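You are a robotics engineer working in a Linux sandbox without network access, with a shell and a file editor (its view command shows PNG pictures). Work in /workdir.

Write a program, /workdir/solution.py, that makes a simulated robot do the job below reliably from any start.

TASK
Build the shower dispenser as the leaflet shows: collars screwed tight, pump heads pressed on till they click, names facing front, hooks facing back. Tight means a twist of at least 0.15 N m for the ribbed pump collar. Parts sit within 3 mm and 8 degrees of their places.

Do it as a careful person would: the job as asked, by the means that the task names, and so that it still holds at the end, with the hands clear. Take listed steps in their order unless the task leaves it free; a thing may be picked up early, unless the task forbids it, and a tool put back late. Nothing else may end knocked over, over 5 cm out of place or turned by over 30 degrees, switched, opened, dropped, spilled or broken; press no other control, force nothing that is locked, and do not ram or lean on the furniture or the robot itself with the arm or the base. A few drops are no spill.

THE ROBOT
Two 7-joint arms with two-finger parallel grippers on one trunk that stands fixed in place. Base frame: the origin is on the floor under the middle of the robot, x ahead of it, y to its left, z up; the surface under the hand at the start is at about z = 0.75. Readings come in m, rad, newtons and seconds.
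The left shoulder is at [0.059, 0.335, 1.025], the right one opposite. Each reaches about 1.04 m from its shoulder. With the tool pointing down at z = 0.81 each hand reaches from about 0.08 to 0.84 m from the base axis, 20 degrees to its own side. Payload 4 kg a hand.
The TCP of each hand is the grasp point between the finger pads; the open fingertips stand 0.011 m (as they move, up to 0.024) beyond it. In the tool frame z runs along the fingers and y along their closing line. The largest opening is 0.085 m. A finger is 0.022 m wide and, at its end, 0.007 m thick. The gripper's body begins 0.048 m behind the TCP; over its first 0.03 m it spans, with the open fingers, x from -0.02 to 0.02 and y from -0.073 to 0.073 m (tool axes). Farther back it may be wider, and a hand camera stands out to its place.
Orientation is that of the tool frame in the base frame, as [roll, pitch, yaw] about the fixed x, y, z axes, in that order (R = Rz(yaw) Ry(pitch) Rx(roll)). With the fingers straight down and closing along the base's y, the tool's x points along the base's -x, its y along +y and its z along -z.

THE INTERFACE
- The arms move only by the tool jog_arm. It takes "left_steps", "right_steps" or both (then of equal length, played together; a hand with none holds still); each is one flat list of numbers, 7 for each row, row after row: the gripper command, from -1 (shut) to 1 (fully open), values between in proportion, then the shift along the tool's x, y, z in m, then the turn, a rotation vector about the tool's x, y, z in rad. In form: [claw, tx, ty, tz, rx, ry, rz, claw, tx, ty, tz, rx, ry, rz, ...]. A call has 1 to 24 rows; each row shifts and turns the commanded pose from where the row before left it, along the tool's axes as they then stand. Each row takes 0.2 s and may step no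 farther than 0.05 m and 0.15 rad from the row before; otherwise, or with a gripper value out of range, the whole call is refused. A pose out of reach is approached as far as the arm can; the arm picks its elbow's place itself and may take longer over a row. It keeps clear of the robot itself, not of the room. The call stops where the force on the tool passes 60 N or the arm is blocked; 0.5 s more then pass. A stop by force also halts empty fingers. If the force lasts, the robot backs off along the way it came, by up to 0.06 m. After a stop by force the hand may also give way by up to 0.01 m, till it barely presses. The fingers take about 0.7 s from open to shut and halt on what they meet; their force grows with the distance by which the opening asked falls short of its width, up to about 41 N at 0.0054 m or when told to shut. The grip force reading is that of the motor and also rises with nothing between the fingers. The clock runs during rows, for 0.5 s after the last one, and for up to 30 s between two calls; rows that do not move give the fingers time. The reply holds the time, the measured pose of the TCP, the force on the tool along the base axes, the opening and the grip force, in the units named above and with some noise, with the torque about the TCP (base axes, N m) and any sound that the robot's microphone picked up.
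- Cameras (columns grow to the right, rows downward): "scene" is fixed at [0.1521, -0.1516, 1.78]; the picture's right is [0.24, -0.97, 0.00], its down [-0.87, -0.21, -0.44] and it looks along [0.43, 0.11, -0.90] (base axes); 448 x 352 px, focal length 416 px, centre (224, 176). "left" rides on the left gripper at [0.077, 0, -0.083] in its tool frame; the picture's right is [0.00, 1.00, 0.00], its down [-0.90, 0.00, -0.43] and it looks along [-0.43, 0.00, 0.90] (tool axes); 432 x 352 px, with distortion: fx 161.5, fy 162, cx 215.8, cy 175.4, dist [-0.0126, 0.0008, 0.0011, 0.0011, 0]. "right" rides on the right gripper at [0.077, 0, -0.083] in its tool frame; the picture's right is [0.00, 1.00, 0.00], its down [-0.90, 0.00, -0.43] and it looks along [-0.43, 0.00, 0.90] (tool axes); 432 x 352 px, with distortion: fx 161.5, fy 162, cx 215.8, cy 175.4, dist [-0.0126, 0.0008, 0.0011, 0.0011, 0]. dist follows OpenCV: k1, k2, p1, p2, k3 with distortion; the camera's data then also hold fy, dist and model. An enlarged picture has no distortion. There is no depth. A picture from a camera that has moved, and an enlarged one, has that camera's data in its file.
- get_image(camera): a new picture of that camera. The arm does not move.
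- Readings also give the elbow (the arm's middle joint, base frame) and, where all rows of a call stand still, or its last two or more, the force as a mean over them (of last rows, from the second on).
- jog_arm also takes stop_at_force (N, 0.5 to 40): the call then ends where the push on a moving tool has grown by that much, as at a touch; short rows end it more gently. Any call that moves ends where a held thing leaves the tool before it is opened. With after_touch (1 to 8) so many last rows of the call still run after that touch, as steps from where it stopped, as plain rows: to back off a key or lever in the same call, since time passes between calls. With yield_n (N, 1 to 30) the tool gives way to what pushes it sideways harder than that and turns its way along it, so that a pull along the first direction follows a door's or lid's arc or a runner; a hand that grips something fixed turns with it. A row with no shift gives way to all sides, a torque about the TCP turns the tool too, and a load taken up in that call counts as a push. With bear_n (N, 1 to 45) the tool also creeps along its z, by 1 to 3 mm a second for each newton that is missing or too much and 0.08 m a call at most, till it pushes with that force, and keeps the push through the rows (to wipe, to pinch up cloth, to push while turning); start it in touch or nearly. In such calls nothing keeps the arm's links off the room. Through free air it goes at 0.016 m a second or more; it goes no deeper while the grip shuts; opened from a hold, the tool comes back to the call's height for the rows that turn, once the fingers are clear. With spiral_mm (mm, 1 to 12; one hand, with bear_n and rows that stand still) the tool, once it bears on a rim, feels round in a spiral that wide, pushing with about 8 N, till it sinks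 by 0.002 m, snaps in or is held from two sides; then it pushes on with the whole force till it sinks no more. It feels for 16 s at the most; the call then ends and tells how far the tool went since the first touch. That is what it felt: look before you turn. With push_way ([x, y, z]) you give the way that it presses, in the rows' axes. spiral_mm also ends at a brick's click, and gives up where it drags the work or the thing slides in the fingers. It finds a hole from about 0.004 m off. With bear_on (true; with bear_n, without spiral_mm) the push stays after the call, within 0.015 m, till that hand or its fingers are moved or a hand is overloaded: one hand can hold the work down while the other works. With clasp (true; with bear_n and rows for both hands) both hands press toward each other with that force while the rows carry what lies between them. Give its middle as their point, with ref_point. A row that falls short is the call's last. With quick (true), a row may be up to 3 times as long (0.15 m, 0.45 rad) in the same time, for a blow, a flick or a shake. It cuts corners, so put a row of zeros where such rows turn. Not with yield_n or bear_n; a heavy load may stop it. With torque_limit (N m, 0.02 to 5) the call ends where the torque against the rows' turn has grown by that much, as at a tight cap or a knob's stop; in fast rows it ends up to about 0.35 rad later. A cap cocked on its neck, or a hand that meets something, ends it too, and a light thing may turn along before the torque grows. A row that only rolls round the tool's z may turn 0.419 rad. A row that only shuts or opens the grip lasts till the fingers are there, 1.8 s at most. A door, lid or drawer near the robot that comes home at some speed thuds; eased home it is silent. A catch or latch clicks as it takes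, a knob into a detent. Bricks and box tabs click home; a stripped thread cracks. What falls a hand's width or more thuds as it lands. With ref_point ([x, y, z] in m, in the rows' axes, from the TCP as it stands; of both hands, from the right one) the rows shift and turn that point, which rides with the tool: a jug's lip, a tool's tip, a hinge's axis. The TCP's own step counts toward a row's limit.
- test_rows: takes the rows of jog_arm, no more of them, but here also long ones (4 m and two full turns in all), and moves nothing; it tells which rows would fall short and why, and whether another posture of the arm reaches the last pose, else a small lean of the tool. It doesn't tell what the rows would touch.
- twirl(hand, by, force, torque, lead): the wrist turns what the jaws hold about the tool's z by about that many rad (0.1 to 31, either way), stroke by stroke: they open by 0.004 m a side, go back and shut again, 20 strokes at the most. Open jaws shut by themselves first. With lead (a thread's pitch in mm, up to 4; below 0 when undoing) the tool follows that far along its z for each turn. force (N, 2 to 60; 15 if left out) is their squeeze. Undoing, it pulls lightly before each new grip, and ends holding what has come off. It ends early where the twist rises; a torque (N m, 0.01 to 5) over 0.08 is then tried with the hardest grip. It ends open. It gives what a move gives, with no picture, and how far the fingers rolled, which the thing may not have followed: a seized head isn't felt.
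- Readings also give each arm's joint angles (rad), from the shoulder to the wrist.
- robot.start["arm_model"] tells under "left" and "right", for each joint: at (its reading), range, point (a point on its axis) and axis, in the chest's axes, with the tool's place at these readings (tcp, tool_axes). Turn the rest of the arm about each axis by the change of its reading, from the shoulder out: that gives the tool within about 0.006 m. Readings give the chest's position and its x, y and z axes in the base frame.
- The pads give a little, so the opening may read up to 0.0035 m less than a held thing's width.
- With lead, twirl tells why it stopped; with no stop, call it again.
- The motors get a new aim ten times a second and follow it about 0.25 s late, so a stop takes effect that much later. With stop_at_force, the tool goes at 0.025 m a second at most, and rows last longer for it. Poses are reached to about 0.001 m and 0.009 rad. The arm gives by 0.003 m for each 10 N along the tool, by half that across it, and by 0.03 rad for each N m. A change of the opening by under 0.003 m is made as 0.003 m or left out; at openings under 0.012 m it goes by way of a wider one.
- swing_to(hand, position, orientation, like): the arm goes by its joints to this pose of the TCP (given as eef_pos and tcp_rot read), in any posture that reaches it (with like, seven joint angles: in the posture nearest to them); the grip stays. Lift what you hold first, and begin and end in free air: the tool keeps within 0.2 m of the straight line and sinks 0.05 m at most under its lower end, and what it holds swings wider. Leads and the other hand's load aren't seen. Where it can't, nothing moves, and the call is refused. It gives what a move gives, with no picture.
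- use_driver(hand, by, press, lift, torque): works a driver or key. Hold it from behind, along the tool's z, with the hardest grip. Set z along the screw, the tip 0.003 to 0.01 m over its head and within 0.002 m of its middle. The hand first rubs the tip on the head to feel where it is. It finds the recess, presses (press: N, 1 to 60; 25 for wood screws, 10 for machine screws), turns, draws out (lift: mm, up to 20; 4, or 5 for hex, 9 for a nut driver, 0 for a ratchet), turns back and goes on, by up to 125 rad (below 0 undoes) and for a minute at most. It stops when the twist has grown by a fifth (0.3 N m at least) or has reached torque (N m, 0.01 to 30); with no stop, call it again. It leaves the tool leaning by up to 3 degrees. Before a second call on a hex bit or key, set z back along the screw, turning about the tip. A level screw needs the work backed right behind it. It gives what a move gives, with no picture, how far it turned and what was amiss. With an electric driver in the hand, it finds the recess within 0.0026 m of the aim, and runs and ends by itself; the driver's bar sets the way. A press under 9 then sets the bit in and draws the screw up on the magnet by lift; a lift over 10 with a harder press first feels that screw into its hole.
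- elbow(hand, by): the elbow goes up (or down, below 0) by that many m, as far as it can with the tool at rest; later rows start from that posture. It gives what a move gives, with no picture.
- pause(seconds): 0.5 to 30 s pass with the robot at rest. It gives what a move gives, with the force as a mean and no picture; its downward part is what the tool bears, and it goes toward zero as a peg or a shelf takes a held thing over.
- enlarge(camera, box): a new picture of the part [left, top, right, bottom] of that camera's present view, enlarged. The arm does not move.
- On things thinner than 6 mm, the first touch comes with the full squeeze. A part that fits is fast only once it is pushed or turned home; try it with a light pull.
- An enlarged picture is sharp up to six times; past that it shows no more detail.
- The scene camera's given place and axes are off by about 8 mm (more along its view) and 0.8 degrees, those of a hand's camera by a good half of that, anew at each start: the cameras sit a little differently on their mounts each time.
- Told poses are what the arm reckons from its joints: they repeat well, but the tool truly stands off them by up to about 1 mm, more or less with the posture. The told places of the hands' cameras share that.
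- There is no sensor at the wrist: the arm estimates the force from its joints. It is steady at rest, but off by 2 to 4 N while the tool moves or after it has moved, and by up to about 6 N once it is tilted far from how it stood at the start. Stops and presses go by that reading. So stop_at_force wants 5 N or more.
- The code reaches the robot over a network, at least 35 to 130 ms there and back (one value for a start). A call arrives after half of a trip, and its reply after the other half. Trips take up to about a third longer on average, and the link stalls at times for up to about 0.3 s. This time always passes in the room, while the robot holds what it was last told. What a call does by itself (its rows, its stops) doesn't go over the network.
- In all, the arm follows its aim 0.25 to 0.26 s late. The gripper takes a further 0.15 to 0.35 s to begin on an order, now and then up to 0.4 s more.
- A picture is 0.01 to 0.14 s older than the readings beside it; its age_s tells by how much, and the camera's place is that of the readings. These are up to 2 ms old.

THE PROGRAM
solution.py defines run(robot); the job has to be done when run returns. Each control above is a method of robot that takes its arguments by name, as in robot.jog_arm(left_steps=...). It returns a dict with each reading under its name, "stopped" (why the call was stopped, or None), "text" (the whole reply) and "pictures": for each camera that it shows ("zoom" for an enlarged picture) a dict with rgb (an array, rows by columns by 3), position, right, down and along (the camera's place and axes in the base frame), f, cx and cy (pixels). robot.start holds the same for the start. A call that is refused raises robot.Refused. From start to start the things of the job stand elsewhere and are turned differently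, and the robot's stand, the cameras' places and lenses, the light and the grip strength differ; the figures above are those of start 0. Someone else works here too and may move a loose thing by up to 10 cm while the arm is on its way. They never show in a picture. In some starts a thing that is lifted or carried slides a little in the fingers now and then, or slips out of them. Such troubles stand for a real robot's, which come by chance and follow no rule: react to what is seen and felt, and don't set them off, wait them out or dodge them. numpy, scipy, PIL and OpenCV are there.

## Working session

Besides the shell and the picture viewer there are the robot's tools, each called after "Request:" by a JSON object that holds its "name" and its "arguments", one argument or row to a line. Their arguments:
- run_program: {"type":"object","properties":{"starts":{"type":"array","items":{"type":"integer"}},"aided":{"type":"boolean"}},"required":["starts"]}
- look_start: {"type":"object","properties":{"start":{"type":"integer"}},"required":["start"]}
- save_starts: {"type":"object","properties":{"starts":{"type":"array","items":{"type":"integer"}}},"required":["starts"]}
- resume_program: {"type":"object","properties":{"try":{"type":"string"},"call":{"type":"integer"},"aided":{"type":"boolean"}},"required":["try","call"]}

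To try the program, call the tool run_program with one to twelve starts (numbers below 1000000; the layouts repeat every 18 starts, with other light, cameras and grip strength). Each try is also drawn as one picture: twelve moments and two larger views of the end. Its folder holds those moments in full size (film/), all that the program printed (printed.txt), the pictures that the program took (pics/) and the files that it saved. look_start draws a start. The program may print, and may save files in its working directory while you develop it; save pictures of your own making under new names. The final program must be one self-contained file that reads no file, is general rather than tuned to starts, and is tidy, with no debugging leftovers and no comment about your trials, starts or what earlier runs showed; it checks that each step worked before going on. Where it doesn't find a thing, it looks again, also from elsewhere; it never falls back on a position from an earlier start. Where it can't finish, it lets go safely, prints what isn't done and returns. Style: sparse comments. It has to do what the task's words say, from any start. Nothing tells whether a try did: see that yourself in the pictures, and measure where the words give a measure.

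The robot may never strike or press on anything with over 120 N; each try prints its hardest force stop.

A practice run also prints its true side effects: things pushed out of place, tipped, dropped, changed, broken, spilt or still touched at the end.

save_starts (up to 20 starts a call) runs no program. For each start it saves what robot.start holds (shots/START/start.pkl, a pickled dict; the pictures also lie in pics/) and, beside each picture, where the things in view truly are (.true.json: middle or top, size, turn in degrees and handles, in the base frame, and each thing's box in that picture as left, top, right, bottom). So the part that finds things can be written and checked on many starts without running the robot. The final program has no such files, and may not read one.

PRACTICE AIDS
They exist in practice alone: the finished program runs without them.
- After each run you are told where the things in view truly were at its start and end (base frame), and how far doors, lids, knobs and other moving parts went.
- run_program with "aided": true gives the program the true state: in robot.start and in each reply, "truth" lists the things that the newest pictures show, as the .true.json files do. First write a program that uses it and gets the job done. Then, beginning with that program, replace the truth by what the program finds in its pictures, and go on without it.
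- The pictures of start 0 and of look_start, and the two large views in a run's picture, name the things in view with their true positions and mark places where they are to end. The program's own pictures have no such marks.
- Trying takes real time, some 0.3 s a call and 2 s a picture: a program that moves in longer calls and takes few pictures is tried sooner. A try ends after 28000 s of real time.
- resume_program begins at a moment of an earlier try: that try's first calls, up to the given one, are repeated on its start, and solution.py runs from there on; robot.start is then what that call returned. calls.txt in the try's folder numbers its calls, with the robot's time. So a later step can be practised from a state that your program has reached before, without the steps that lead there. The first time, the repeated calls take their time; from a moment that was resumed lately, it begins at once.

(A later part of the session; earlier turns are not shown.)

View /workdir/tmp/s0.png

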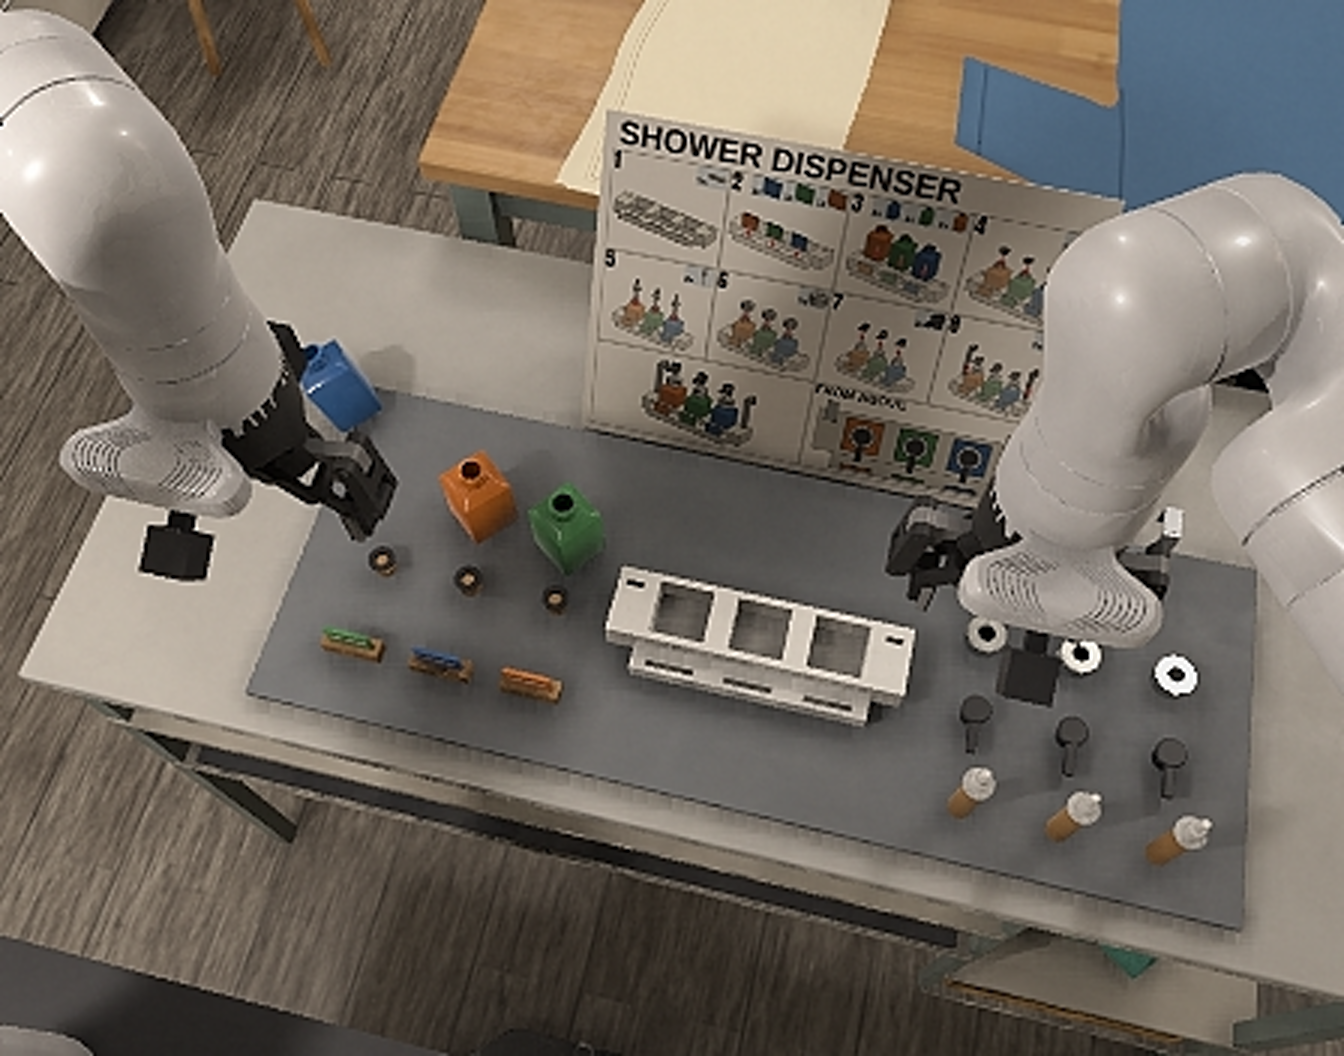

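View /workdir/tmp/scenes0.png

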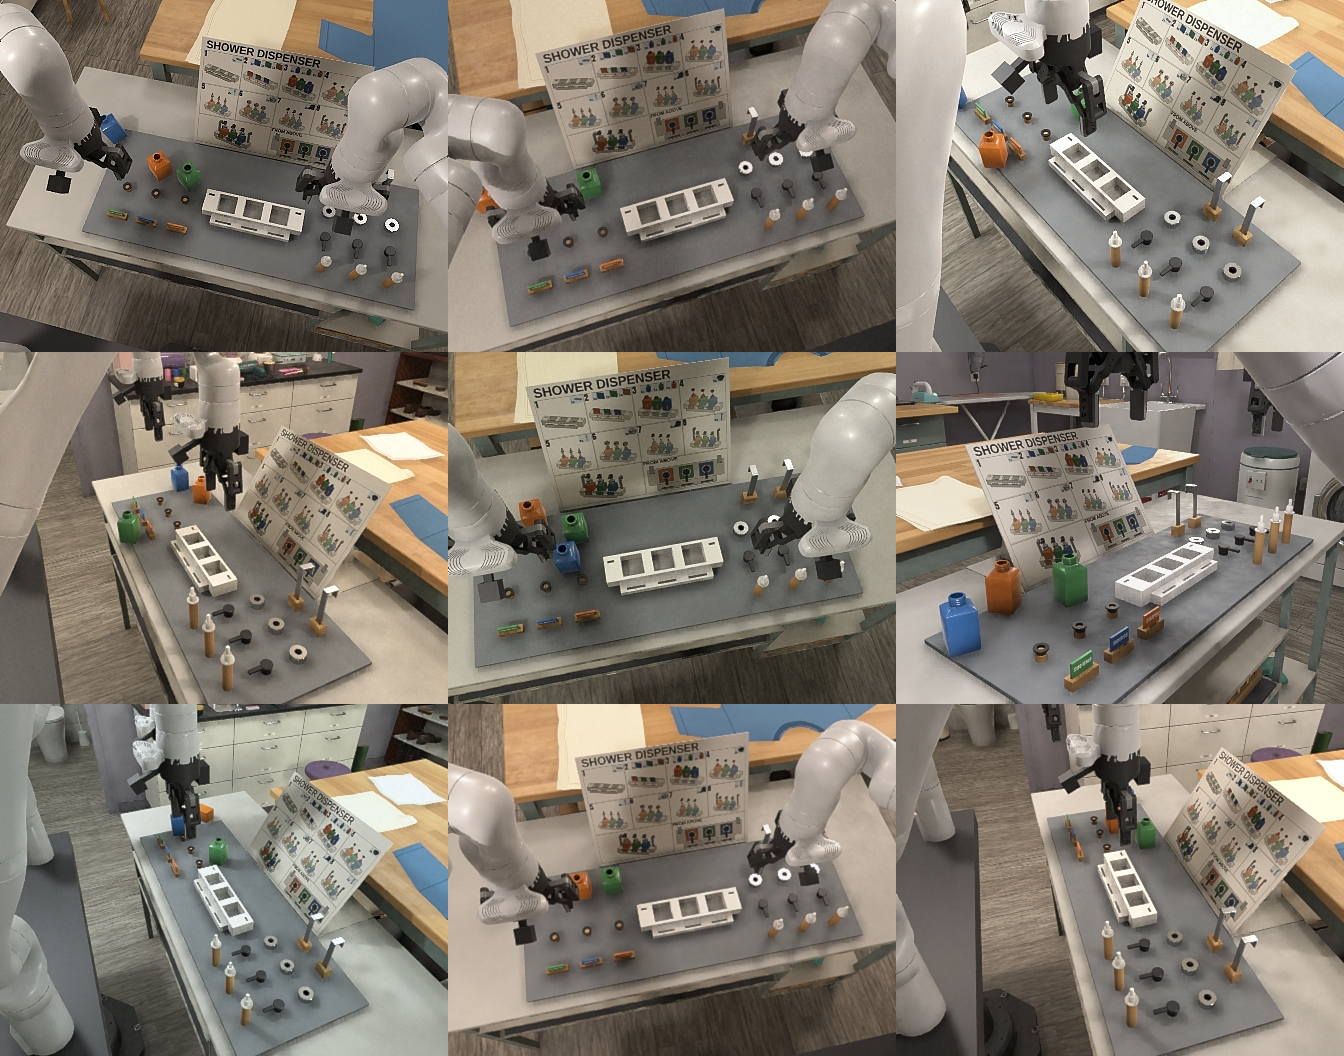

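View /workdir/tmp/scenes1.png

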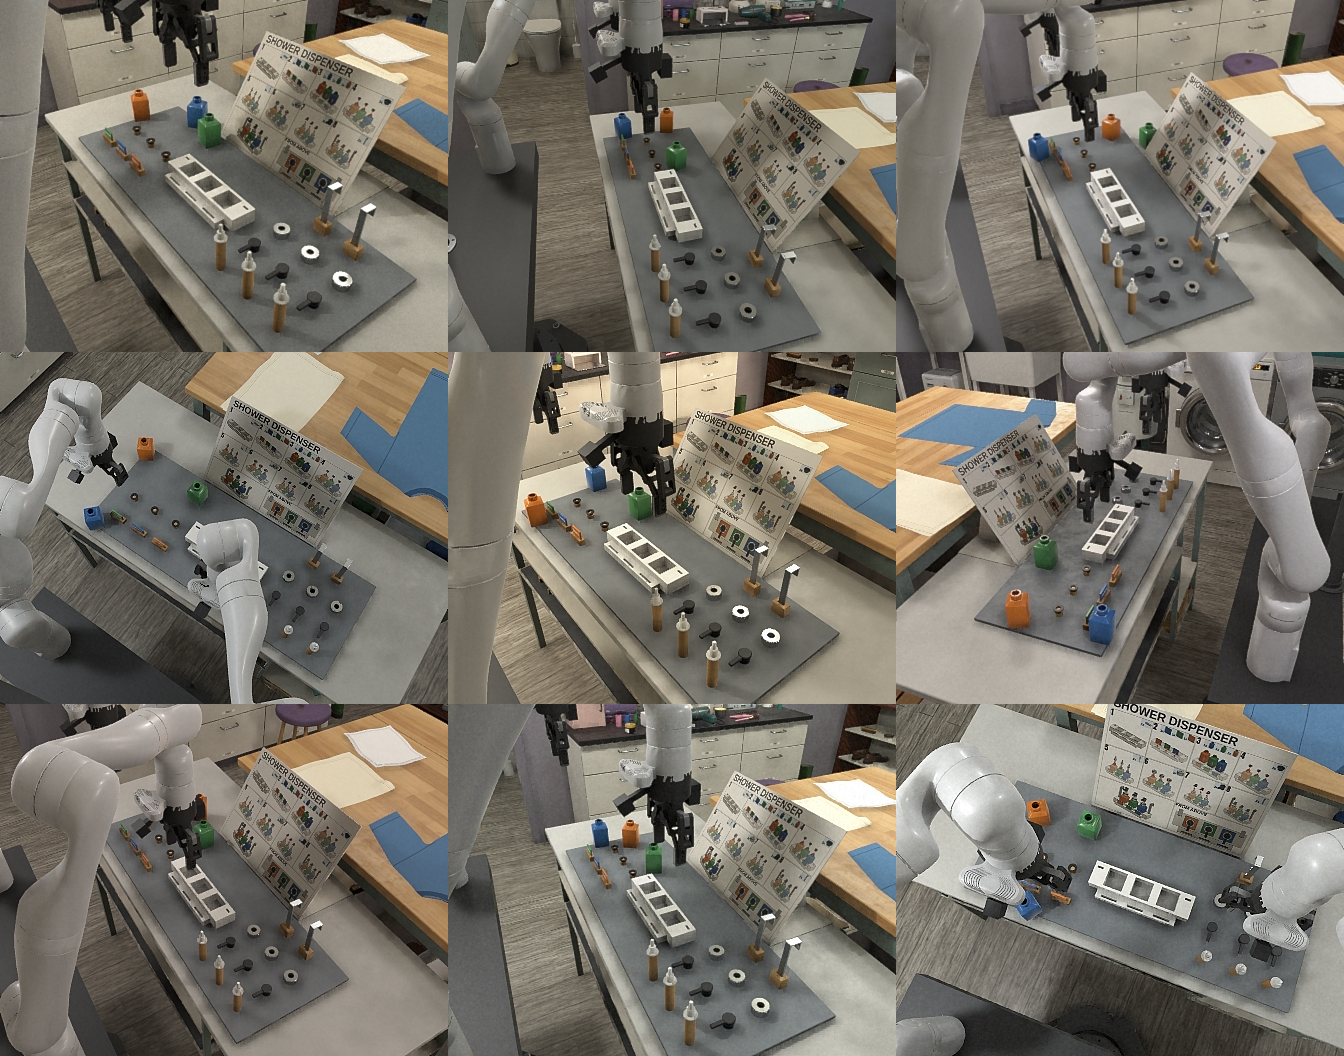

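```bash
cd /workdir; python3 -c "
import json,pickle,collections
for i in range(18):
    T={}
    for c in ('scene','left','right'):
        for t in json.load(open(f'shots/{i}/pics/000_{c}.true.json'))['things']:
            T[(t['name'],tuple(t.get('centre',t.get('top',[]))))]=t
    s=pickle.load(open(f'shots/{i}/start.pkl','rb'))
    print('---',i,s['left_eef_pos'],s['right_eef_pos'],s['chest position'],s['chest axes'][0],s['pictures']['scene']['position'],s['pictures']['scene']['f'], s['pictures']['left']['f'], s['pictures']['right']['f'])
    for k in sorted(T):
        t=T[k]
        if i<2 or 'bottle' in k[0]:print('  ',k,t.get('size'),t.get('yaw'),t.get('tilt'),t.get('foot_top_z'),{a:b for a,b in t.items() if a not in('name','centre','size','yaw','tilt','foot_top_z','box')})
    if i>=2: print('   ',[(k[0][:8],k[1],T[k]['yaw']) for k in sorted(T) if 'bottle' not in k[0]])
"
```

```text
--- 0 [0.4303, 0.1623, 1.1071] [0.4718, -0.2699, 1.0915] [0.0, 0.0, 1.0248] [1.0, 0.0004, 0.0] [ 0.1521 -0.1516  1.78  ] 416.2 161.5 161.5
   ('blue dispenser bottle', (0.689, 0.312, 0.8)) [0.046, 0.046, 0.086] -139.0 17 [0.749, 0.85] {}
   ('blue name plate', (0.455, 0.135, 0.78)) [0.04, 0.004, 0.036] -90.0 0 [0.762, 0.798] {}
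   ('dispenser pump', (0.44, -0.475, 0.814)) [0.024, 0.024, 0.104] -90.0 0 [0.762, 0.866] {}
   ('dispenser pump', (0.44, -0.395, 0.814)) [0.024, 0.024, 0.104] -90.0 0 [0.762, 0.866] {}
   ('dispenser pump', (0.44, -0.315, 0.814)) [0.024, 0.024, 0.104] -90.0 0 [0.762, 0.866] {}
   ('green dispenser bottle', (0.594, 0.059, 0.803)) [0.046, 0.046, 0.086] 144.0 0 [0.76, 0.846] {}
   ('green name plate', (0.455, 0.215, 0.78)) [0.04, 0.004, 0.036] -90.0 0 [0.762, 0.798] {}
   ('hanging hook', (0.679, -0.355, 0.814)) [0.014, 0.028, 0.108] -90.0 3 [0.76, 0.869] {}
   ('hanging hook', (0.68, -0.435, 0.814)) [0.014, 0.028, 0.108] -90.0 3 [0.76, 0.869] {}
   ('neck seal', (0.535, 0.055, 0.775)) [0.022, 0.022, 0.01] -90.0 0 [0.77, 0.78] {}
   ('neck seal', (0.535, 0.135, 0.775)) [0.022, 0.022, 0.01] -90.0 0 [0.77, 0.78] {}
   ('neck seal', (0.535, 0.215, 0.775)) [0.022, 0.022, 0.01] -90.0 0 [0.77, 0.78] {}
   ('orange dispenser bottle', (0.606, 0.144, 0.803)) [0.046, 0.046, 0.086] -130.0 0 [0.76, 0.846] {}
   ('orange name plate', (0.455, 0.055, 0.78)) [0.04, 0.004, 0.036] -90.0 0 [0.762, 0.798] {}
   ('pump head', (0.507, -0.315, 0.77)) [0.025, 0.05, 0.02] -90.0 0 [0.76, 0.78] {}
   ('ribbed pump collar', (0.59, -0.315, 0.769)) [0.031, 0.033, 0.018] -90.0 0 [0.76, 0.777] {}
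--- 1 [0.492, 0.2306, 1.0325] [0.498, -0.218, 1.0351] [-0.0001, -0.0, 1.025] [1.0, 0.0004, 0.0] [0.1814 0.1089 1.7739] 455.1 161.5 161.5
   ('blue dispenser bottle', (0.623, 0.291, 0.803)) [0.046, 0.046, 0.086] -166.0 0 [0.76, 0.846] {}
   ('blue name plate', (0.455, 0.235, 0.78)) [0.04, 0.004, 0.036] -90.0 0 [0.762, 0.798] {}
   ('dispenser pump', (0.44, -0.375, 0.814)) [0.024, 0.024, 0.104] -90.0 0 [0.762, 0.866] {}
   ('dispenser pump', (0.44, -0.295, 0.814)) [0.024, 0.024, 0.104] -90.0 0 [0.762, 0.866] {}
   ('dispenser pump', (0.44, -0.215, 0.814)) [0.024, 0.024, 0.104] -90.0 0 [0.762, 0.866] {}
   ('green dispenser bottle', (0.65, 0.155, 0.803)) [0.046, 0.046, 0.086] -90.0 0 [0.76, 0.846] {}
   ('green name plate', (0.455, 0.315, 0.78)) [0.04, 0.004, 0.036] -90.0 0 [0.762, 0.798] {}
   ('hanging hook', (0.679, -0.335, 0.814)) [0.014, 0.028, 0.108] -90.0 3 [0.76, 0.869] {}
   ('hanging hook', (0.679, -0.255, 0.814)) [0.014, 0.028, 0.108] -90.0 3 [0.76, 0.869] {}
   ('neck seal', (0.535, 0.155, 0.775)) [0.022, 0.022, 0.01] -90.0 0 [0.77, 0.78] {}
   ('neck seal', (0.535, 0.235, 0.775)) [0.022, 0.022, 0.01] -90.0 0 [0.77, 0.78] {}
   ('neck seal', (0.535, 0.315, 0.775)) [0.022, 0.022, 0.01] -90.0 0 [0.77, 0.78] {}
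   ('orange dispenser bottle', (0.689, 0.394, 0.803)) [0.046, 0.046, 0.086] 2.0 0 [0.76, 0.846] {}
   ('orange name plate', (0.455, 0.155, 0.78)) [0.04, 0.004, 0.036] -90.0 0 [0.762, 0.798] {}
   ('pump head', (0.507, -0.215, 0.77)) [0.025, 0.05, 0.02] -90.0 0 [0.76, 0.78] {}
   ('ribbed pump collar', (0.59, -0.215, 0.769)) [0.031, 0.033, 0.018] -90.0 0 [0.76, 0.777] {}
--- 2 [0.4209, 0.1855, 1.0911] [0.419, -0.1898, 1.108] [0.0, -0.0001, 1.0248] [1.0, 0.0, 0.0] [ 0.1341 -0.6427  1.5616] 483.6 161.5 161.5
   ('blue dispenser bottle', (0.429, 0.364, 0.799)) [0.046, 0.046, 0.086] 139.0 16 [0.749, 0.85] {}
   ('green dispenser bottle', (0.65, 0.105, 0.803)) [0.046, 0.046, 0.086] -90.0 0 [0.76, 0.846] {}
   ('orange dispenser bottle', (0.405, 0.117, 0.803)) [0.046, 0.046, 0.086] -133.0 0 [0.76, 0.846] {}
    [('blue nam', (0.455, 0.185, 0.78), -90.0), ('dispense', (0.44, -0.425, 0.814), -90.0), ('dispense', (0.44, -0.345, 0.814), -90.0), ('dispense', (0.44, -0.265, 0.814), -90.0), ('green na', (0.455, 0.265, 0.78), -90.0), ('hanging ', (0.679, -0.385, 0.814), -90.0), ('hanging ', (0.679, -0.305, 0.814), -90.0), ('neck sea', (0.535, 0.105, 0.775), -90.0), ('neck sea', (0.535, 0.185, 0.775), -90.0), ('neck sea', (0.535, 0.265, 0.775), -90.0), ('orange n', (0.455, 0.105, 0.78), -90.0), ('pump hea', (0.507, -0.265, 0.77), -90.0), ('ribbed p', (0.59, -0.265, 0.769), -90.0)]
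--- 3 [0.5212, 0.3122, 1.0182] [0.5365, -0.086, 1.0122] [0.0, -0.0001, 1.0248] [1.0, 0.0, 0.0] [ 0.2487 -0.7172  1.378 ] 397.7 161.5 161.5
   ('blue dispenser bottle', (0.63, 0.441, 0.803)) [0.046, 0.046, 0.086] -85.0 0 [0.76, 0.846] {}
   ('green dispenser bottle', (0.4, 0.21, 0.803)) [0.046, 0.046, 0.086] 144.0 0 [0.76, 0.846] {}
   ('orange dispenser bottle', (0.664, 0.327, 0.803)) [0.046, 0.046, 0.086] -132.0 0 [0.76, 0.846] {}
    [('blue nam', (0.455, 0.285, 0.78), -90.0), ('dispense', (0.44, -0.325, 0.814), -90.0), ('dispense', (0.44, -0.245, 0.814), -90.0), ('dispense', (0.44, -0.165, 0.814), -90.0), ('green na', (0.455, 0.365, 0.78), -90.0), ('hanging ', (0.679, -0.285, 0.814), -90.0), ('hanging ', (0.679, -0.205, 0.814), -90.0), ('neck sea', (0.535, 0.205, 0.775), -90.0), ('neck sea', (0.535, 0.285, 0.775), -90.0), ('neck sea', (0.535, 0.365, 0.775), -90.0), ('orange n', (0.455, 0.205, 0.78), -90.0), ('pump hea', (0.507, -0.165, 0.77), -90.0), ('ribbed p', (0.59, -0.165, 0.769), -90.0)]
--- 4 [0.4745, 0.2653, 1.0837] [0.4275, -0.1684, 1.0619] [-0.0002, -0.0001, 1.0246] [1.0, 0.0, 0.0] [0.1873 0.0782 1.7369] 468.9 161.5 161.5
   ('blue dispenser bottle', (0.585, 0.23, 0.803)) [0.046, 0.046, 0.086] 180.0 0 [0.76, 0.846] {}
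   ('green dispenser bottle', (0.65, 0.205, 0.803)) [0.046, 0.046, 0.086] -90.0 0 [0.76, 0.846] {}
   ('orange dispenser bottle', (0.702, 0.295, 0.803)) [0.046, 0.046, 0.086] -86.0 0 [0.76, 0.846] {}
    [('blue nam', (0.455, 0.285, 0.78), -90.0), ('dispense', (0.44, -0.325, 0.814), -90.0), ('dispense', (0.44, -0.245, 0.814), -90.0), ('dispense', (0.44, -0.165, 0.814), -90.0), ('green na', (0.455, 0.365, 0.78), -90.0), ('hanging ', (0.679, -0.285, 0.814), -90.0), ('hanging ', (0.679, -0.205, 0.814), -90.0), ('neck sea', (0.535, 0.205, 0.775), -90.0), ('neck sea', (0.535, 0.285, 0.775), -90.0), ('neck sea', (0.535, 0.365, 0.775), -90.0), ('orange n', (0.455, 0.205, 0.78), -90.0), ('pump hea', (0.507, -0.165, 0.77), -90.0), ('ribbed p', (0.59, -0.165, 0.769), -90.0)]
--- 5 [0.4567, 0.2937, 1.1071] [0.4378, -0.1409, 1.0486] [0.0001, 0.0001, 1.025] [1.0, 0.0004, 0.0] [0.0597 0.7795 1.1747] 483.6 161.5 161.5
   ('blue dispenser bottle', (0.65, 0.419, 0.803)) [0.046, 0.046, 0.086] -111.0 0 [0.76, 0.846] {}
   ('green dispenser bottle', (0.629, 0.209, 0.803)) [0.046, 0.046, 0.086] 165.0 0 [0.76, 0.846] {}
   ('orange dispenser bottle', (0.696, 0.302, 0.803)) [0.046, 0.046, 0.086] 30.0 0 [0.76, 0.846] {}
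    [('blue nam', (0.455, 0.285, 0.78), -90.0), ('dispense', (0.44, -0.325, 0.814), -90.0), ('dispense', (0.44, -0.245, 0.814), -90.0), ('dispense', (0.44, -0.165, 0.814), -90.0), ('green na', (0.455, 0.365, 0.78), -90.0), ('hanging ', (0.679, -0.285, 0.814), -90.0), ('hanging ', (0.679, -0.205, 0.814), -90.0), ('neck sea', (0.535, 0.205, 0.775), -90.0), ('neck sea', (0.535, 0.285, 0.775), -90.0), ('neck sea', (0.535, 0.365, 0.775), -90.0), ('orange n', (0.455, 0.205, 0.78), -90.0), ('pump hea', (0.507, -0.165, 0.77), -90.0), ('ribbed p', (0.59, -0.165, 0.769), -90.0)]
--- 6 [0.5021, 0.2083, 1.017] [0.4216, -0.1845, 1.0872] [0.0001, 0.0, 1.0247] [1.0, 0.0, 0.0] [ 0.2539 -0.7717  1.4624] 352.4 161.5 161.5
   ('blue dispenser bottle', (0.534, 0.271, 0.803)) [0.046, 0.046, 0.086] 81.0 0 [0.76, 0.846] {}
   ('green dispenser bottle', (0.602, 0.057, 0.803)) [0.046, 0.046, 0.086] 130.0 0 [0.76, 0.846] {}
   ('orange dispenser bottle', (0.656, 0.353, 0.773)) [0.046, 0.046, 0.086] 118.0 90 [0.75, 0.796] {}
    [('blue nam', (0.455, 0.135, 0.78), -90.0), ('dispense', (0.44, -0.475, 0.814), -90.0), ('dispense', (0.44, -0.395, 0.814), -90.0), ('dispense', (0.44, -0.315, 0.814), -90.0), ('green na', (0.455, 0.215, 0.78), -90.0), ('hanging ', (0.679, -0.435, 0.814), -90.0), ('hanging ', (0.679, -0.355, 0.814), -90.0), ('neck sea', (0.535, 0.055, 0.775), -90.0), ('neck sea', (0.535, 0.135, 0.775), -90.0), ('neck sea', (0.535, 0.215, 0.775), -90.0), ('orange n', (0.455, 0.055, 0.78), -90.0), ('pump hea', (0.507, -0.315, 0.77), -90.0), ('ribbed p', (0.59, -0.315, 0.769), -90.0)]
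--- 7 [0.4728, 0.2682, 1.0824] [0.5069, -0.1954, 1.0171] [0.0001, -0.0, 1.0246] [1.0, 0.0, 0.0] [0.1606 0.1068 1.7664] 413.7 161.5 161.5
   ('blue dispenser bottle', (0.65, 0.391, 0.803)) [0.046, 0.046, 0.086] -76.0 0 [0.76, 0.846] {}
   ('green dispenser bottle', (0.65, 0.155, 0.803)) [0.046, 0.046, 0.086] -90.0 0 [0.76, 0.846] {}
   ('orange dispenser bottle', (0.65, 0.235, 0.803)) [0.046, 0.046, 0.086] -90.0 0 [0.76, 0.846] {}
    [('blue nam', (0.455, 0.235, 0.78), -90.0), ('dispense', (0.44, -0.375, 0.814), -90.0), ('dispense', (0.44, -0.295, 0.814), -90.0), ('dispense', (0.44, -0.215, 0.814), -90.0), ('green na', (0.455, 0.315, 0.78), -90.0), ('hanging ', (0.679, -0.335, 0.814), -90.0), ('hanging ', (0.679, -0.255, 0.814), -90.0), ('neck sea', (0.535, 0.155, 0.775), -90.0), ('neck sea', (0.535, 0.235, 0.775), -90.0), ('neck sea', (0.535, 0.315, 0.775), -90.0), ('orange n', (0.455, 0.155, 0.78), -90.0), ('pump hea', (0.507, -0.215, 0.77), -90.0), ('ribbed p', (0.59, -0.215, 0.769), -90.0)]
--- 8 [0.4333, 0.1537, 1.0819] [0.4839, -0.2479, 1.0372] [0.0002, -0.0001, 1.0246] [1.0, 0.0004, 0.0] [ 0.3263 -0.8319  1.4178] 392.1 161.5 161.5
   ('blue dispenser bottle', (0.676, 0.359, 0.773)) [0.046, 0.046, 0.086] -173.0 90 [0.75, 0.796] {}
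   ('green dispenser bottle', (0.65, 0.055, 0.803)) [0.046, 0.046, 0.086] -90.0 0 [0.76, 0.846] {}
   ('orange dispenser bottle', (0.587, 0.16, 0.803)) [0.046, 0.046, 0.086] -81.0 0 [0.76, 0.846] {}
    [('blue nam', (0.455, 0.135, 0.78), -90.0), ('dispense', (0.44, -0.475, 0.814), -90.0), ('dispense', (0.44, -0.395, 0.814), -90.0), ('dispense', (0.44, -0.315, 0.814), -90.0), ('green na', (0.455, 0.215, 0.78), -90.0), ('hanging ', (0.679, -0.355, 0.814), -90.0), ('hanging ', (0.68, -0.435, 0.814), -90.0), ('neck sea', (0.535, 0.055, 0.775), -90.0), ('neck sea', (0.535, 0.135, 0.775), -90.0), ('neck sea', (0.535, 0.215, 0.775), -90.0), ('orange n', (0.455, 0.055, 0.78), -90.0), ('pump hea', (0.507, -0.315, 0.77), -90.0), ('ribbed p', (0.59, -0.315, 0.769), -90.0)]
--- 9 [0.4881, 0.2389, 1.0708] [0.4458, -0.1125, 1.1134] [0.0001, -0.0001, 1.0248] [1.0, 0.0, 0.0] [ 0.1241 -0.6657  1.3756] 437.2 161.5 161.5
   ('blue dispenser bottle', (0.698, 0.26, 0.803)) [0.046, 0.046, 0.086] 36.0 0 [0.76, 0.846] {}
   ('green dispenser bottle', (0.669, 0.158, 0.803)) [0.046, 0.046, 0.086] -96.0 0 [0.76, 0.846] {}
   ('orange dispenser bottle', (0.587, 0.391, 0.803)) [0.046, 0.046, 0.086] -109.0 0 [0.76, 0.846] {}
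    [('blue nam', (0.455, 0.235, 0.78), -90.0), ('dispense', (0.44, -0.375, 0.814), -90.0), ('dispense', (0.44, -0.295, 0.814), -90.0), ('dispense', (0.44, -0.215, 0.814), -90.0), ('green na', (0.455, 0.315, 0.78), -90.0), ('hanging ', (0.679, -0.335, 0.814), -90.0), ('hanging ', (0.679, -0.255, 0.814), -90.0), ('neck sea', (0.535, 0.155, 0.775), -90.0), ('neck sea', (0.535, 0.235, 0.775), -90.0), ('neck sea', (0.535, 0.315, 0.775), -90.0), ('orange n', (0.455, 0.155, 0.78), -90.0), ('pump hea', (0.507, -0.215, 0.77), -90.0), ('ribbed p', (0.59, -0.215, 0.769), -90.0)]
--- 10 [0.477, 0.2609, 1.0554] [0.4498, -0.0955, 1.0776] [-0.0, 0.0, 1.0249] [1.0, 0.0, 0.0] [ 0.3185 -0.7445  1.4092] 367.2 161.5 161.5
   ('blue dispenser bottle', (0.467, 0.387, 0.803)) [0.046, 0.046, 0.086] 105.0 0 [0.76, 0.846] {}
   ('green dispenser bottle', (0.595, 0.161, 0.803)) [0.046, 0.046, 0.086] 25.0 0 [0.76, 0.846] {}
   ('orange dispenser bottle', (0.625, 0.391, 0.803)) [0.046, 0.046, 0.086] -110.0 0 [0.76, 0.846] {}
    [('blue nam', (0.455, 0.235, 0.78), -90.0), ('dispense', (0.44, -0.375, 0.814), -90.0), ('dispense', (0.44, -0.295, 0.814), -90.0), ('dispense', (0.44, -0.215, 0.814), -90.0), ('green na', (0.455, 0.315, 0.78), -90.0), ('hanging ', (0.679, -0.335, 0.814), -90.0), ('hanging ', (0.679, -0.255, 0.814), -90.0), ('neck sea', (0.535, 0.155, 0.775), -90.0), ('neck sea', (0.535, 0.235, 0.775), -90.0), ('neck sea', (0.535, 0.315, 0.775), -90.0), ('orange n', (0.455, 0.155, 0.78), -90.0), ('pump hea', (0.507, -0.215, 0.77), -90.0), ('ribbed p', (0.59, -0.215, 0.769), -90.0)]
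--- 11 [0.4858, 0.2435, 1.0719] [0.4321, -0.1566, 1.0877] [0.0001, 0.0001, 1.0248] [1.0, 0.0, 0.0] [ 0.1597 -1.048   1.6488] 483.6 161.5 161.5
   ('blue dispenser bottle', (0.402, 0.235, 0.803)) [0.046, 0.046, 0.086] 21.0 0 [0.76, 0.846] {}
   ('green dispenser bottle', (0.756, 0.176, 0.793)) [0.046, 0.046, 0.086] 97.0 0 [0.75, 0.836] {}
   ('orange dispenser bottle', (0.657, 0.26, 0.803)) [0.046, 0.046, 0.086] -150.0 0 [0.76, 0.846] {}
    [('blue nam', (0.455, 0.185, 0.78), -90.0), ('dispense', (0.44, -0.425, 0.814), -90.0), ('dispense', (0.44, -0.345, 0.814), -90.0), ('dispense', (0.44, -0.265, 0.814), -90.0), ('green na', (0.455, 0.265, 0.78), -90.0), ('hanging ', (0.679, -0.385, 0.814), -90.0), ('hanging ', (0.679, -0.305, 0.814), -90.0), ('neck sea', (0.535, 0.105, 0.775), -90.0), ('neck sea', (0.535, 0.185, 0.775), -90.0), ('neck sea', (0.535, 0.265, 0.775), -90.0), ('orange n', (0.455, 0.105, 0.78), -90.0), ('pump hea', (0.507, -0.265, 0.77), -90.0), ('ribbed p', (0.59, -0.265, 0.769), -90.0)]
--- 12 [0.4754, 0.4178, 1.0096] [0.3752, -0.0237, 1.0587] [0.0, 0.0001, 1.0248] [1.0, 0.0, 0.0] [ 0.1157 -0.1745  2.1309] 483.6 161.5 161.5
   ('blue dispenser bottle', (0.404, 0.46, 0.803)) [0.046, 0.046, 0.086] -43.0 0 [0.76, 0.846] {}
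   ('green dispenser bottle', (0.65, 0.255, 0.803)) [0.046, 0.046, 0.086] -90.0 0 [0.76, 0.846] {}
   ('orange dispenser bottle', (0.685, 0.483, 0.803)) [0.046, 0.046, 0.086] -59.0 0 [0.76, 0.846] {}
    [('blue nam', (0.455, 0.335, 0.78), -90.0), ('dispense', (0.44, -0.275, 0.814), -90.0), ('dispense', (0.44, -0.195, 0.814), -90.0), ('dispense', (0.44, -0.115, 0.814), -90.0), ('green na', (0.455, 0.415, 0.78), -90.0), ('hanging ', (0.679, -0.235, 0.814), -90.0), ('hanging ', (0.679, -0.155, 0.814), -90.0), ('neck sea', (0.535, 0.255, 0.775), -90.0), ('neck sea', (0.535, 0.335, 0.775), -90.0), ('neck sea', (0.535, 0.415, 0.775), -90.0), ('orange n', (0.455, 0.255, 0.78), -90.0), ('pump hea', (0.507, -0.115, 0.77), -90.0), ('ribbed p', (0.59, -0.115, 0.769), -90.0)]
--- 13 [0.4829, 0.3552, 1.0241] [0.4374, -0.1419, 1.0517] [-0.0002, 0.0, 1.0246] [1.0, 0.0, 0.0] [ 0.1133 -0.6531  1.4027] 422.5 161.5 161.5
   ('blue dispenser bottle', (0.634, 0.425, 0.803)) [0.046, 0.046, 0.086] 88.0 0 [0.76, 0.846] {}
   ('green dispenser bottle', (0.65, 0.205, 0.803)) [0.046, 0.046, 0.086] -90.0 0 [0.76, 0.846] {}
   ('orange dispenser bottle', (0.409, 0.355, 0.803)) [0.046, 0.046, 0.086] 168.0 0 [0.76, 0.846] {}
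    [('blue nam', (0.455, 0.285, 0.78), -90.0), ('dispense', (0.44, -0.325, 0.814), -90.0), ('dispense', (0.44, -0.245, 0.814), -90.0), ('dispense', (0.44, -0.165, 0.814), -90.0), ('green na', (0.455, 0.365, 0.78), -90.0), ('hanging ', (0.679, -0.285, 0.814), -90.0), ('hanging ', (0.679, -0.205, 0.814), -90.0), ('neck sea', (0.535, 0.205, 0.775), -90.0), ('neck sea', (0.535, 0.285, 0.775), -90.0), ('neck sea', (0.535, 0.365, 0.775), -90.0), ('orange n', (0.455, 0.205, 0.78), -90.0), ('pump hea', (0.507, -0.165, 0.77), -90.0), ('ribbed p', (0.59, -0.165, 0.769), -90.0)]
--- 14 [0.4667, 0.2782, 1.0161] [0.4548, -0.0682, 1.0786] [0.0001, 0.0001, 1.0249] [1.0, 0.0004, 0.0] [0.1096 1.0997 1.5472] 483.6 161.5 161.5
   ('blue dispenser bottle', (0.412, 0.395, 0.803)) [0.046, 0.046, 0.086] 93.0 0 [0.76, 0.846] {}
   ('green dispenser bottle', (0.65, 0.205, 0.803)) [0.046, 0.046, 0.086] -90.0 0 [0.76, 0.846] {}
   ('orange dispenser bottle', (0.608, 0.417, 0.803)) [0.046, 0.046, 0.086] 114.0 0 [0.76, 0.846] {}
    [('blue nam', (0.455, 0.285, 0.78), -90.0), ('dispense', (0.44, -0.325, 0.814), -90.0), ('dispense', (0.44, -0.245, 0.814), -90.0), ('dispense', (0.44, -0.165, 0.814), -90.0), ('green na', (0.455, 0.365, 0.78), -90.0), ('hanging ', (0.679, -0.285, 0.814), -90.0), ('hanging ', (0.679, -0.205, 0.814), -90.0), ('neck sea', (0.535, 0.205, 0.775), -90.0), ('neck sea', (0.535, 0.285, 0.775), -90.0), ('neck sea', (0.535, 0.365, 0.775), -90.0), ('orange n', (0.455, 0.205, 0.78), -90.0), ('pump hea', (0.507, -0.165, 0.77), -90.0), ('ribbed p', (0.59, -0.165, 0.769), -90.0)]
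--- 15 [0.417, 0.1938, 1.1141] [0.4404, -0.132, 1.0525] [-0.0001, -0.0001, 1.025] [1.0, 0.0004, 0.0] [ 0.1305 -0.8403  1.7558] 483.6 161.5 161.5
   ('blue dispenser bottle', (0.607, 0.353, 0.803)) [0.046, 0.046, 0.086] 139.0 0 [0.76, 0.846] {}
   ('green dispenser bottle', (0.65, 0.155, 0.803)) [0.046, 0.046, 0.086] -90.0 0 [0.76, 0.846] {}
   ('orange dispenser bottle', (0.703, 0.278, 0.803)) [0.046, 0.046, 0.086] 58.0 0 [0.76, 0.846] {}
    [('blue nam', (0.455, 0.235, 0.78), -90.0), ('dispense', (0.44, -0.375, 0.814), -90.0), ('dispense', (0.44, -0.295, 0.814), -90.0), ('dispense', (0.44, -0.215, 0.814), -90.0), ('green na', (0.455, 0.315, 0.78), -90.0), ('hanging ', (0.679, -0.335, 0.814), -90.0), ('hanging ', (0.679, -0.255, 0.814), -90.0), ('neck sea', (0.535, 0.155, 0.775), -90.0), ('neck sea', (0.535, 0.235, 0.775), -90.0), ('neck sea', (0.535, 0.315, 0.775), -90.0), ('orange n', (0.455, 0.155, 0.78), -90.0), ('pump hea', (0.507, -0.215, 0.77), -90.0), ('ribbed p', (0.59, -0.215, 0.769), -90.0)]
--- 16 [0.4031, 0.2216, 1.0908] [0.5018, -0.2085, 1.024] [-0.0002, -0.0001, 1.0248] [1.0, 0.0004, 0.0] [ 0.2347 -0.7797  1.3733] 389.3 161.5 161.5
   ('blue dispenser bottle', (0.51, 0.332, 0.803)) [0.046, 0.046, 0.086] -7.0 0 [0.76, 0.846] {}
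   ('green dispenser bottle', (0.605, 0.115, 0.803)) [0.046, 0.046, 0.086] 66.0 0 [0.76, 0.846] {}
   ('orange dispenser bottle', (0.598, 0.286, 0.803)) [0.046, 0.046, 0.086] -33.0 0 [0.76, 0.846] {}
    [('blue nam', (0.455, 0.185, 0.78), -90.0), ('dispense', (0.44, -0.425, 0.814), -90.0), ('dispense', (0.44, -0.345, 0.814), -90.0), ('dispense', (0.44, -0.265, 0.814), -90.0), ('green na', (0.455, 0.265, 0.78), -90.0), ('hanging ', (0.679, -0.385, 0.814), -90.0), ('hanging ', (0.679, -0.305, 0.814), -90.0), ('neck sea', (0.535, 0.105, 0.775), -90.0), ('neck sea', (0.535, 0.185, 0.775), -90.0), ('neck sea', (0.535, 0.265, 0.775), -90.0), ('orange n', (0.455, 0.105, 0.78), -90.0), ('pump hea', (0.507, -0.265, 0.77), -90.0), ('ribbed p', (0.59, -0.265, 0.769), -90.0)]
--- 17 [0.4167, 0.1947, 1.1005] [0.5075, -0.1936, 1.0451] [-0.0, -0.0001, 1.0248] [1.0, 0.0, 0.0] [ 0.2852 -0.0194  1.808 ] 435.8 161.5 161.5
   ('blue dispenser bottle', (0.405, 0.265, 0.803)) [0.046, 0.046, 0.086] -124.0 0 [0.76, 0.846] {}
   ('green dispenser bottle', (0.65, 0.205, 0.803)) [0.046, 0.046, 0.086] -90.0 0 [0.76, 0.846] {}
   ('orange dispenser bottle', (0.633, 0.337, 0.803)) [0.046, 0.046, 0.086] -59.0 0 [0.76, 0.846] {}
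    [('blue nam', (0.455, 0.285, 0.78), -90.0), ('dispense', (0.44, -0.325, 0.814), -90.0), ('dispense', (0.44, -0.245, 0.814), -90.0), ('dispense', (0.44, -0.165, 0.814), -90.0), ('green na', (0.455, 0.365, 0.78), -90.0), ('hanging ', (0.679, -0.285, 0.814), -90.0), ('hanging ', (0.679, -0.205, 0.814), -90.0), ('neck sea', (0.535, 0.205, 0.775), -90.0), ('neck sea', (0.535, 0.285, 0.775), -90.0), ('neck sea', (0.535, 0.365, 0.775), -90.0), ('orange n', (0.455, 0.205, 0.78), -90.0), ('pump hea', (0.507, -0.165, 0.77), -90.0), ('ribbed p', (0.59, -0.165, 0.769), -90.0)]
```

```bash
cd /workdir; mkdir -p dev; cat > dev/base.py <<'EOF'
import pickle
import numpy as np
import cv2
from scipy.spatial.transform import Rotation as Rot

def rz(a): return Rot.from_euler('z', a).as_matrix()
DOWN = np.diag([-1.0, 1.0, -1.0])
def down(yaw=0.0, pitch=0.0): return rz(yaw) @ Rot.from_euler('y', pitch).as_matrix() @ DOWN

class Bot:
    def __init__(s, robot):
        s.r = robot; s.last = robot.start; s.claw = {'left': 1.0, 'right': 1.0}; s.n = 0
    def pose(s, h):
        return np.array(s.last[h + '_eef_pos']), Rot.from_euler('xyz', s.last[h + '_tcp_rot']).as_matrix()
    def rows(s, h, p, R, step=0.04, turn=0.13, start=None):
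        p0, R0 = start or s.pose(h)
        rv = Rot.from_matrix(R0.T @ R).as_rotvec()
        n = int(max(1, np.ceil(np.linalg.norm(p - p0) / step), np.ceil(np.linalg.norm(rv) / turn)))
        out = []
        for i in range(n):
            Ri = R0 @ Rot.from_rotvec(rv * i / n).as_matrix()
            out.append([s.claw[h], *(Ri.T @ (p - p0) / n), *(rv / n)])
        return out
    def jog(s, h, rows, **kw):
        for i in range(0, len(rows), 24):
            s.last = s.r.jog_arm(**{h + '_steps': [float(v) for r in rows[i:i + 24] for v in r]}, **kw)
            if s.last['stopped']: print('STOPPED', s.last['stopped']); break
        return s.last
    def move(s, h, p, R=None, step=0.04, **kw):
        p = np.array(p, float)
        if R is None: R = s.pose(h)[1]
        return s.jog(h, s.rows(h, p, R, step), **kw)
    def grip(s, h, w):
        s.claw[h] = float(np.clip(w / 0.085 * 2 - 1, -1, 1))
        return s.jog(h, [[s.claw[h], 0, 0, 0, 0, 0, 0]])
    def save(s, name, rep):
        pickle.dump(rep, open(name + '.pkl', 'wb'))
    def shot(s, cam, name):
        rep = s.r.get_image(camera=cam); s.save(name, rep); return rep
    def zoom(s, cam, box, name):
        rep = s.r.enlarge(camera=cam, box=[int(b) for b in box]); s.save(name, rep); return rep
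EOF
cat dev/base.py > solution.py; cat >> solution.py <<'EOF'

def run(robot):
    b = Bot(robot)
    print([ (t['name'], t.get('centre')) for t in robot.start.get('truth', [])])
    print([a for a in dir(robot) if not a.startswith('_')])
    r = b.move('left', [0.35, 0.45, 1.1], down())
    print(r['text']); print(r.keys(), r['pictures'].keys())
    r = b.move('right', [0.35, -0.45, 1.1], down())
    r = b.shot('scene', 'scene'); print(r['text'])
    for i,(x,y) in enumerate([(195,30),(255,40),(315,50),(190,90),(250,100),(310,110)]):
        r = b.zoom('scene', [x,y,x+75,y+66], f'leaf{i}')
    print(r['text']); print({k:(v if k!='rgb' else v.shape) for k,v in r['pictures']['zoom'].items()})
    r = b.move('right', [0.58, -0.13, 1.0], down(0,-0.7))
    print(r['text'])
    r = b.shot('right', 'right0')
    r = b.zoom('right', [108,40,324,216], 'right1')
    print({k:(v if k!='rgb' else v.shape) for k,v in r['pictures']['zoom'].items()})
EOF
```

```text
(no output)
```

Request:
{"name": "run_program", "arguments": {
  "starts": [0],
  "aided": true
}}

```text
start 0: the program ran to its end; ended at 10 s after 12 calls; force stops 0; side effects: none; picture: runs/003_start0/film.png
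truly, at the start (base frame, m): orange dispenser bottle middle [0.606, 0.144, 0.803], turned -130.0 degrees; neck seal middle [0.535, 0.215, 0.775], turned -90.0 degrees; dispenser pump middle [0.44, -0.315, 0.814], turned -90.0 degrees; orange name plate middle [0.455, 0.055, 0.78], turned -90.0 degrees; green dispenser bottle middle [0.594, 0.059, 0.803], turned 144.0 degrees; neck seal middle [0.535, 0.135, 0.775], turned -90.0 degrees; dispenser pump middle [0.44, -0.395, 0.814], turned -90.0 degrees; green name plate middle [0.455, 0.215, 0.78], turned -90.0 degrees; blue dispenser bottle middle [0.689, 0.312, 0.8], turned -139.0 degrees; neck seal middle [0.535, 0.055, 0.775], turned -90.0 degrees; dispenser pump middle [0.44, -0.475, 0.814], turned -90.0 degrees; blue name plate middle [0.455, 0.135, 0.78], turned -90.0 degrees; hanging hook middle [0.679, -0.355, 0.814], turned -90.0 degrees; hanging hook middle [0.68, -0.435, 0.814], turned -90.0 degrees; ribbed pump collar middle [0.59, -0.315, 0.769], turned -90.0 degrees; pump head middle [0.507, -0.315, 0.77], turned -90.0 degrees
truly, at the end (base frame, m): orange dispenser bottle middle [0.606, 0.144, 0.803], turned -130.0 degrees; neck seal middle [0.535, 0.215, 0.775], turned -90.0 degrees; dispenser pump middle [0.44, -0.315, 0.814], turned -90.0 degrees; orange name plate middle [0.455, 0.055, 0.78], turned -90.0 degrees; green dispenser bottle middle [0.594, 0.059, 0.803], turned 144.0 degrees; neck seal middle [0.535, 0.135, 0.775], turned -90.0 degrees; green name plate middle [0.455, 0.215, 0.78], turned -90.0 degrees; blue dispenser bottle middle [0.689, 0.312, 0.8], turned -139.0 degrees; neck seal middle [0.535, 0.055, 0.775], turned -90.0 degrees; dispenser pump middle [0.44, -0.475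, 0.814], turned -90.0 degrees; blue name plate middle [0.455, 0.135, 0.78], turned -90.0 degrees; hanging hook middle [0.679, -0.355, 0.814], turned -90.0 degrees; hanging hook middle [0.68, -0.435, 0.814], turned -90.0 degrees; ribbed pump collar middle [0.59, -0.315, 0.769], turned -90.0 degrees; pump head middle [0.507, -0.315, 0.77], turned -90.0 degrees; ribbed pump collar middle [0.59, -0.395, 0.769], turned -90.0 degrees
eft_contact_force: [-0.4, 0.3, -0.3]
left_ft_torque: [-0.13, -0.09, 0.16]
left_opening: 0.0851
left_grip_force: 0.0
left_joint angles: [-1.632, 0.419, -1.726, 1.656, 0.41, 1.552, 3.026]
left_elbow: [0.037, 0.4937, 1.412]
right_eef_pos: [0.4718, -0.2702, 1.0914]
right_tcp_rot: [-3.141, 0.0, -3.142]
right_contact_force: [-0.2, -0.7, -0.7]
right_ft_torque: [0.08, -0.04, -0.13]
right_opening: 0.0851
right_grip_force: 0.0
right_joint angles: [-0.63, 0.527, -1.307, 1.398, 0.508, 1.59, 2.515]
right_elbow: [0.2211, -0.46, 1.3919]
left joints allow a turn about the tool's z of: [0.698, -6.283]
chest position: [0.0, 0.0, 1.0248]
chest axes: [[1.0, 0.0, 0.0], [0.0, 1.0, 0.0], [0.0, 0.0, 1.0]]
dict_keys(['stopped', 'text', 'clock', 'left_eef_pos', 'left_tcp_rot', 'left_contact_force', 'left_ft_torque', 'left_opening', 'left_grip_force', 'left_joint angles', 'left_elbow', 'right_eef_pos', 'right_tcp_rot', 'right_contact_force', 'right_ft_torque', 'right_opening', 'right_grip_force', 'right_joint angles', 'right_elbow', "left joints allow a turn about the tool's z of", 'chest position', 'chest axes', 'truth', 'pictures']) dict_keys([])
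taken
5.33 times; it has an f, cx and cy of its own
{'position': array([ 0.1521, -0.1516,  1.78  ]), 'right': array([ 0.2393, -0.9709,  0.    ]), 'down': array([-0.8701, -0.2144, -0.4439]), 'along': array([ 0.431 ,  0.1062, -0.8961]), 'f': 2219.8, 'cx': -434.7, 'cy': 352.0, 'age_s': 0.024, 'rgb': (352, 448, 3)}
clock: 10.2
left_eef_pos: [0.35, 0.4501, 1.0997]
left_tcp_rot: [3.141, 0.0, 3.141]
left_contact_force: [0.4, 0.7, -0.3]
left_ft_torque: [-0.22, 0.19, -0.05]
left_opening: 0.0851
left_grip_force: 0.0
left_joint angles: [-1.625, 0.414, -1.721, 1.656, 0.41, 1.552, 3.025]
left_elbow: [0.0379, 0.4929, 1.4122]
right_eef_pos: [0.5785, -0.1306, 1.0015]
right_tcp_rot: [-3.138, 0.702, 3.14]
right_contact_force: [-1.1, -3.1, -1.0]
right_ft_torque: [0.45, -0.28, 0.15]
right_opening: 0.0851
right_grip_force: 0.1
right_joint angles: [-0.108, 0.461, -0.922, 1.888, 1.302, 0.798, 1.573]
right_elbow: [0.2411, -0.357, 1.4041]
right joints allow a turn about the tool's z of: [6.283, -1.571]
chest position: [0.0, 0.0, 1.0248]
chest axes: [[1.0, 0.0, 0.0], [0.0, 1.0, 0.0], [0.0, 0.0, 1.0]]
{'position': array([ 0.4662, -0.1291,  1.0145]), 'right': array([ 0.0036,  1.    , -0.0015]), 'down': array([ 4.123e-01, -1.000e-04,  9.110e-01]), 'along': array([ 0.911 , -0.0039, -0.4123]), 'f': 316.7, 'cx': 216.3, 'cy': 269.7, 'age_s': 0.043, 'rgb': (349, 432, 3)}
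```

```bash
cd /workdir; ls runs/003_start0 runs/003_start0/*/; cat runs/003_start0/calls.txt | cut -c1-200; head -c 1500 runs/003_start0/printed.txt | tail -c 900
cat > dev/mont.py <<'EOF'
import sys,pickle,cv2,numpy as np
def load(f):
    if f.endswith('.pkl'):
        r=pickle.load(open(f,'rb')); p=r['pictures'] if 'pictures' in r else {'a':r}
        return list(p.values())[0]['rgb'][...,::-1].copy()
    return cv2.imread(f)
def mont(ims,cols,sc=1):
    ims=[cv2.resize(i,None,fx=sc,fy=sc,interpolation=cv2.INTER_CUBIC) for i in ims]
    H=max(i.shape[0] for i in ims);W=max(i.shape[1] for i in ims)
    rows=-(-len(ims)//cols);g=np.zeros((rows*H,cols*W,3),np.uint8)
    for k,i in enumerate(ims):g[k//cols*H:k//cols*H+i.shape[0],k%cols*W:k%cols*W+i.shape[1]]=i
    return g
if __name__=='__main__':
    cv2.imwrite(sys.argv[1],mont([load(f) for f in sys.argv[4:]],int(sys.argv[2]),float(sys.argv[3])))
EOF
cd runs/003_start0; python3 ../../dev/mont.py ../../tmp/a.png 3 1.2 $(find . -name 'leaf*.pkl'|sort) $(find . -name 'right*.pkl'|sort)
```

```text
runs/003_start0:
calls.txt
film
film.png
leaf0.pkl
leaf1.pkl
leaf2.pkl
leaf3.pkl
leaf4.pkl
leaf5.pkl
pics
printed.txt
right0.pkl
right1.pkl
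scene.pkl
solution.py

runs/003_start0/film/:
00_0s.png
01_0s.png
02_6s.png
03_6s.png
04_6s.png
05_6s.png
06_6s.png
07_6s.png
08_6s.png
09_6s.png
10_10s.png
11_10s.png

runs/003_start0/pics/:
000_left.json
000_left.png
000_right.json
000_right.png
000_scene.json
000_scene.png
004_scene.json
004_scene.png
005_zoom.json
005_zoom.png
006_zoom.json
006_zoom.png
007_zoom.json
007_zoom.png
008_zoom.json
008_zoom.png
009_zoom.json
009_zoom.png
010_zoom.json
010_zoom.png
012_right.json
012_right.png
013_zoom.json
013_zoom.png
1 3.3 s jog_arm
2 5.8 s jog_arm
3 5.9 s get_image
4 6.0 s enlarge
5 6.2 s enlarge
6 6.3 s enlarge
7 6.4 s enlarge
8 6.5 s enlarge
9 6.6 s enlarge
10 10.2 s jog_arm
11 10.2 s get_image
12 10.3 s enlarge
 0.814]), ('ribbed pump collar', [0.59, -0.315, 0.769]), ('pump head', [0.507, -0.315, 0.77])]
['Refused', 'start']
clock: 3.3
left_eef_pos: [0.3498, 0.4506, 1.0999]
left_tcp_rot: [-3.136, 0.003, 3.142]
left_contact_force: [-0.4, 0.3, -0.3]
left_ft_torque: [-0.13, -0.09, 0.16]
left_opening: 0.0851
left_grip_force: 0.0
left_joint angles: [-1.632, 0.419, -1.726, 1.656, 0.41, 1.552, 3.026]
left_elbow: [0.037, 0.4937, 1.412]
right_eef_pos: [0.4718, -0.2702, 1.0914]
right_tcp_rot: [-3.141, 0.0, -3.142]
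right_contact_force: [-0.2, -0.7, -0.7]
right_ft_torque: [0.08, -0.04, -0.13]
right_opening: 0.0851
right_grip_force: 0.0
right_joint angles: [-0.63, 0.527, -1.307, 1.398, 0.508, 1.59, 2.515]
right_elbow: [0.2211, -0.46, 1.3919]
left joints allow a turn about the tool's z of: [0.698, -6.283]
chest position: [0.0, 0.0, 1.0248]
chest axes: [[1.0, 0.0, 0.0], [0.0, 1.0, 0.0], [0.0, 0.0, 1.0]]
dict_
```

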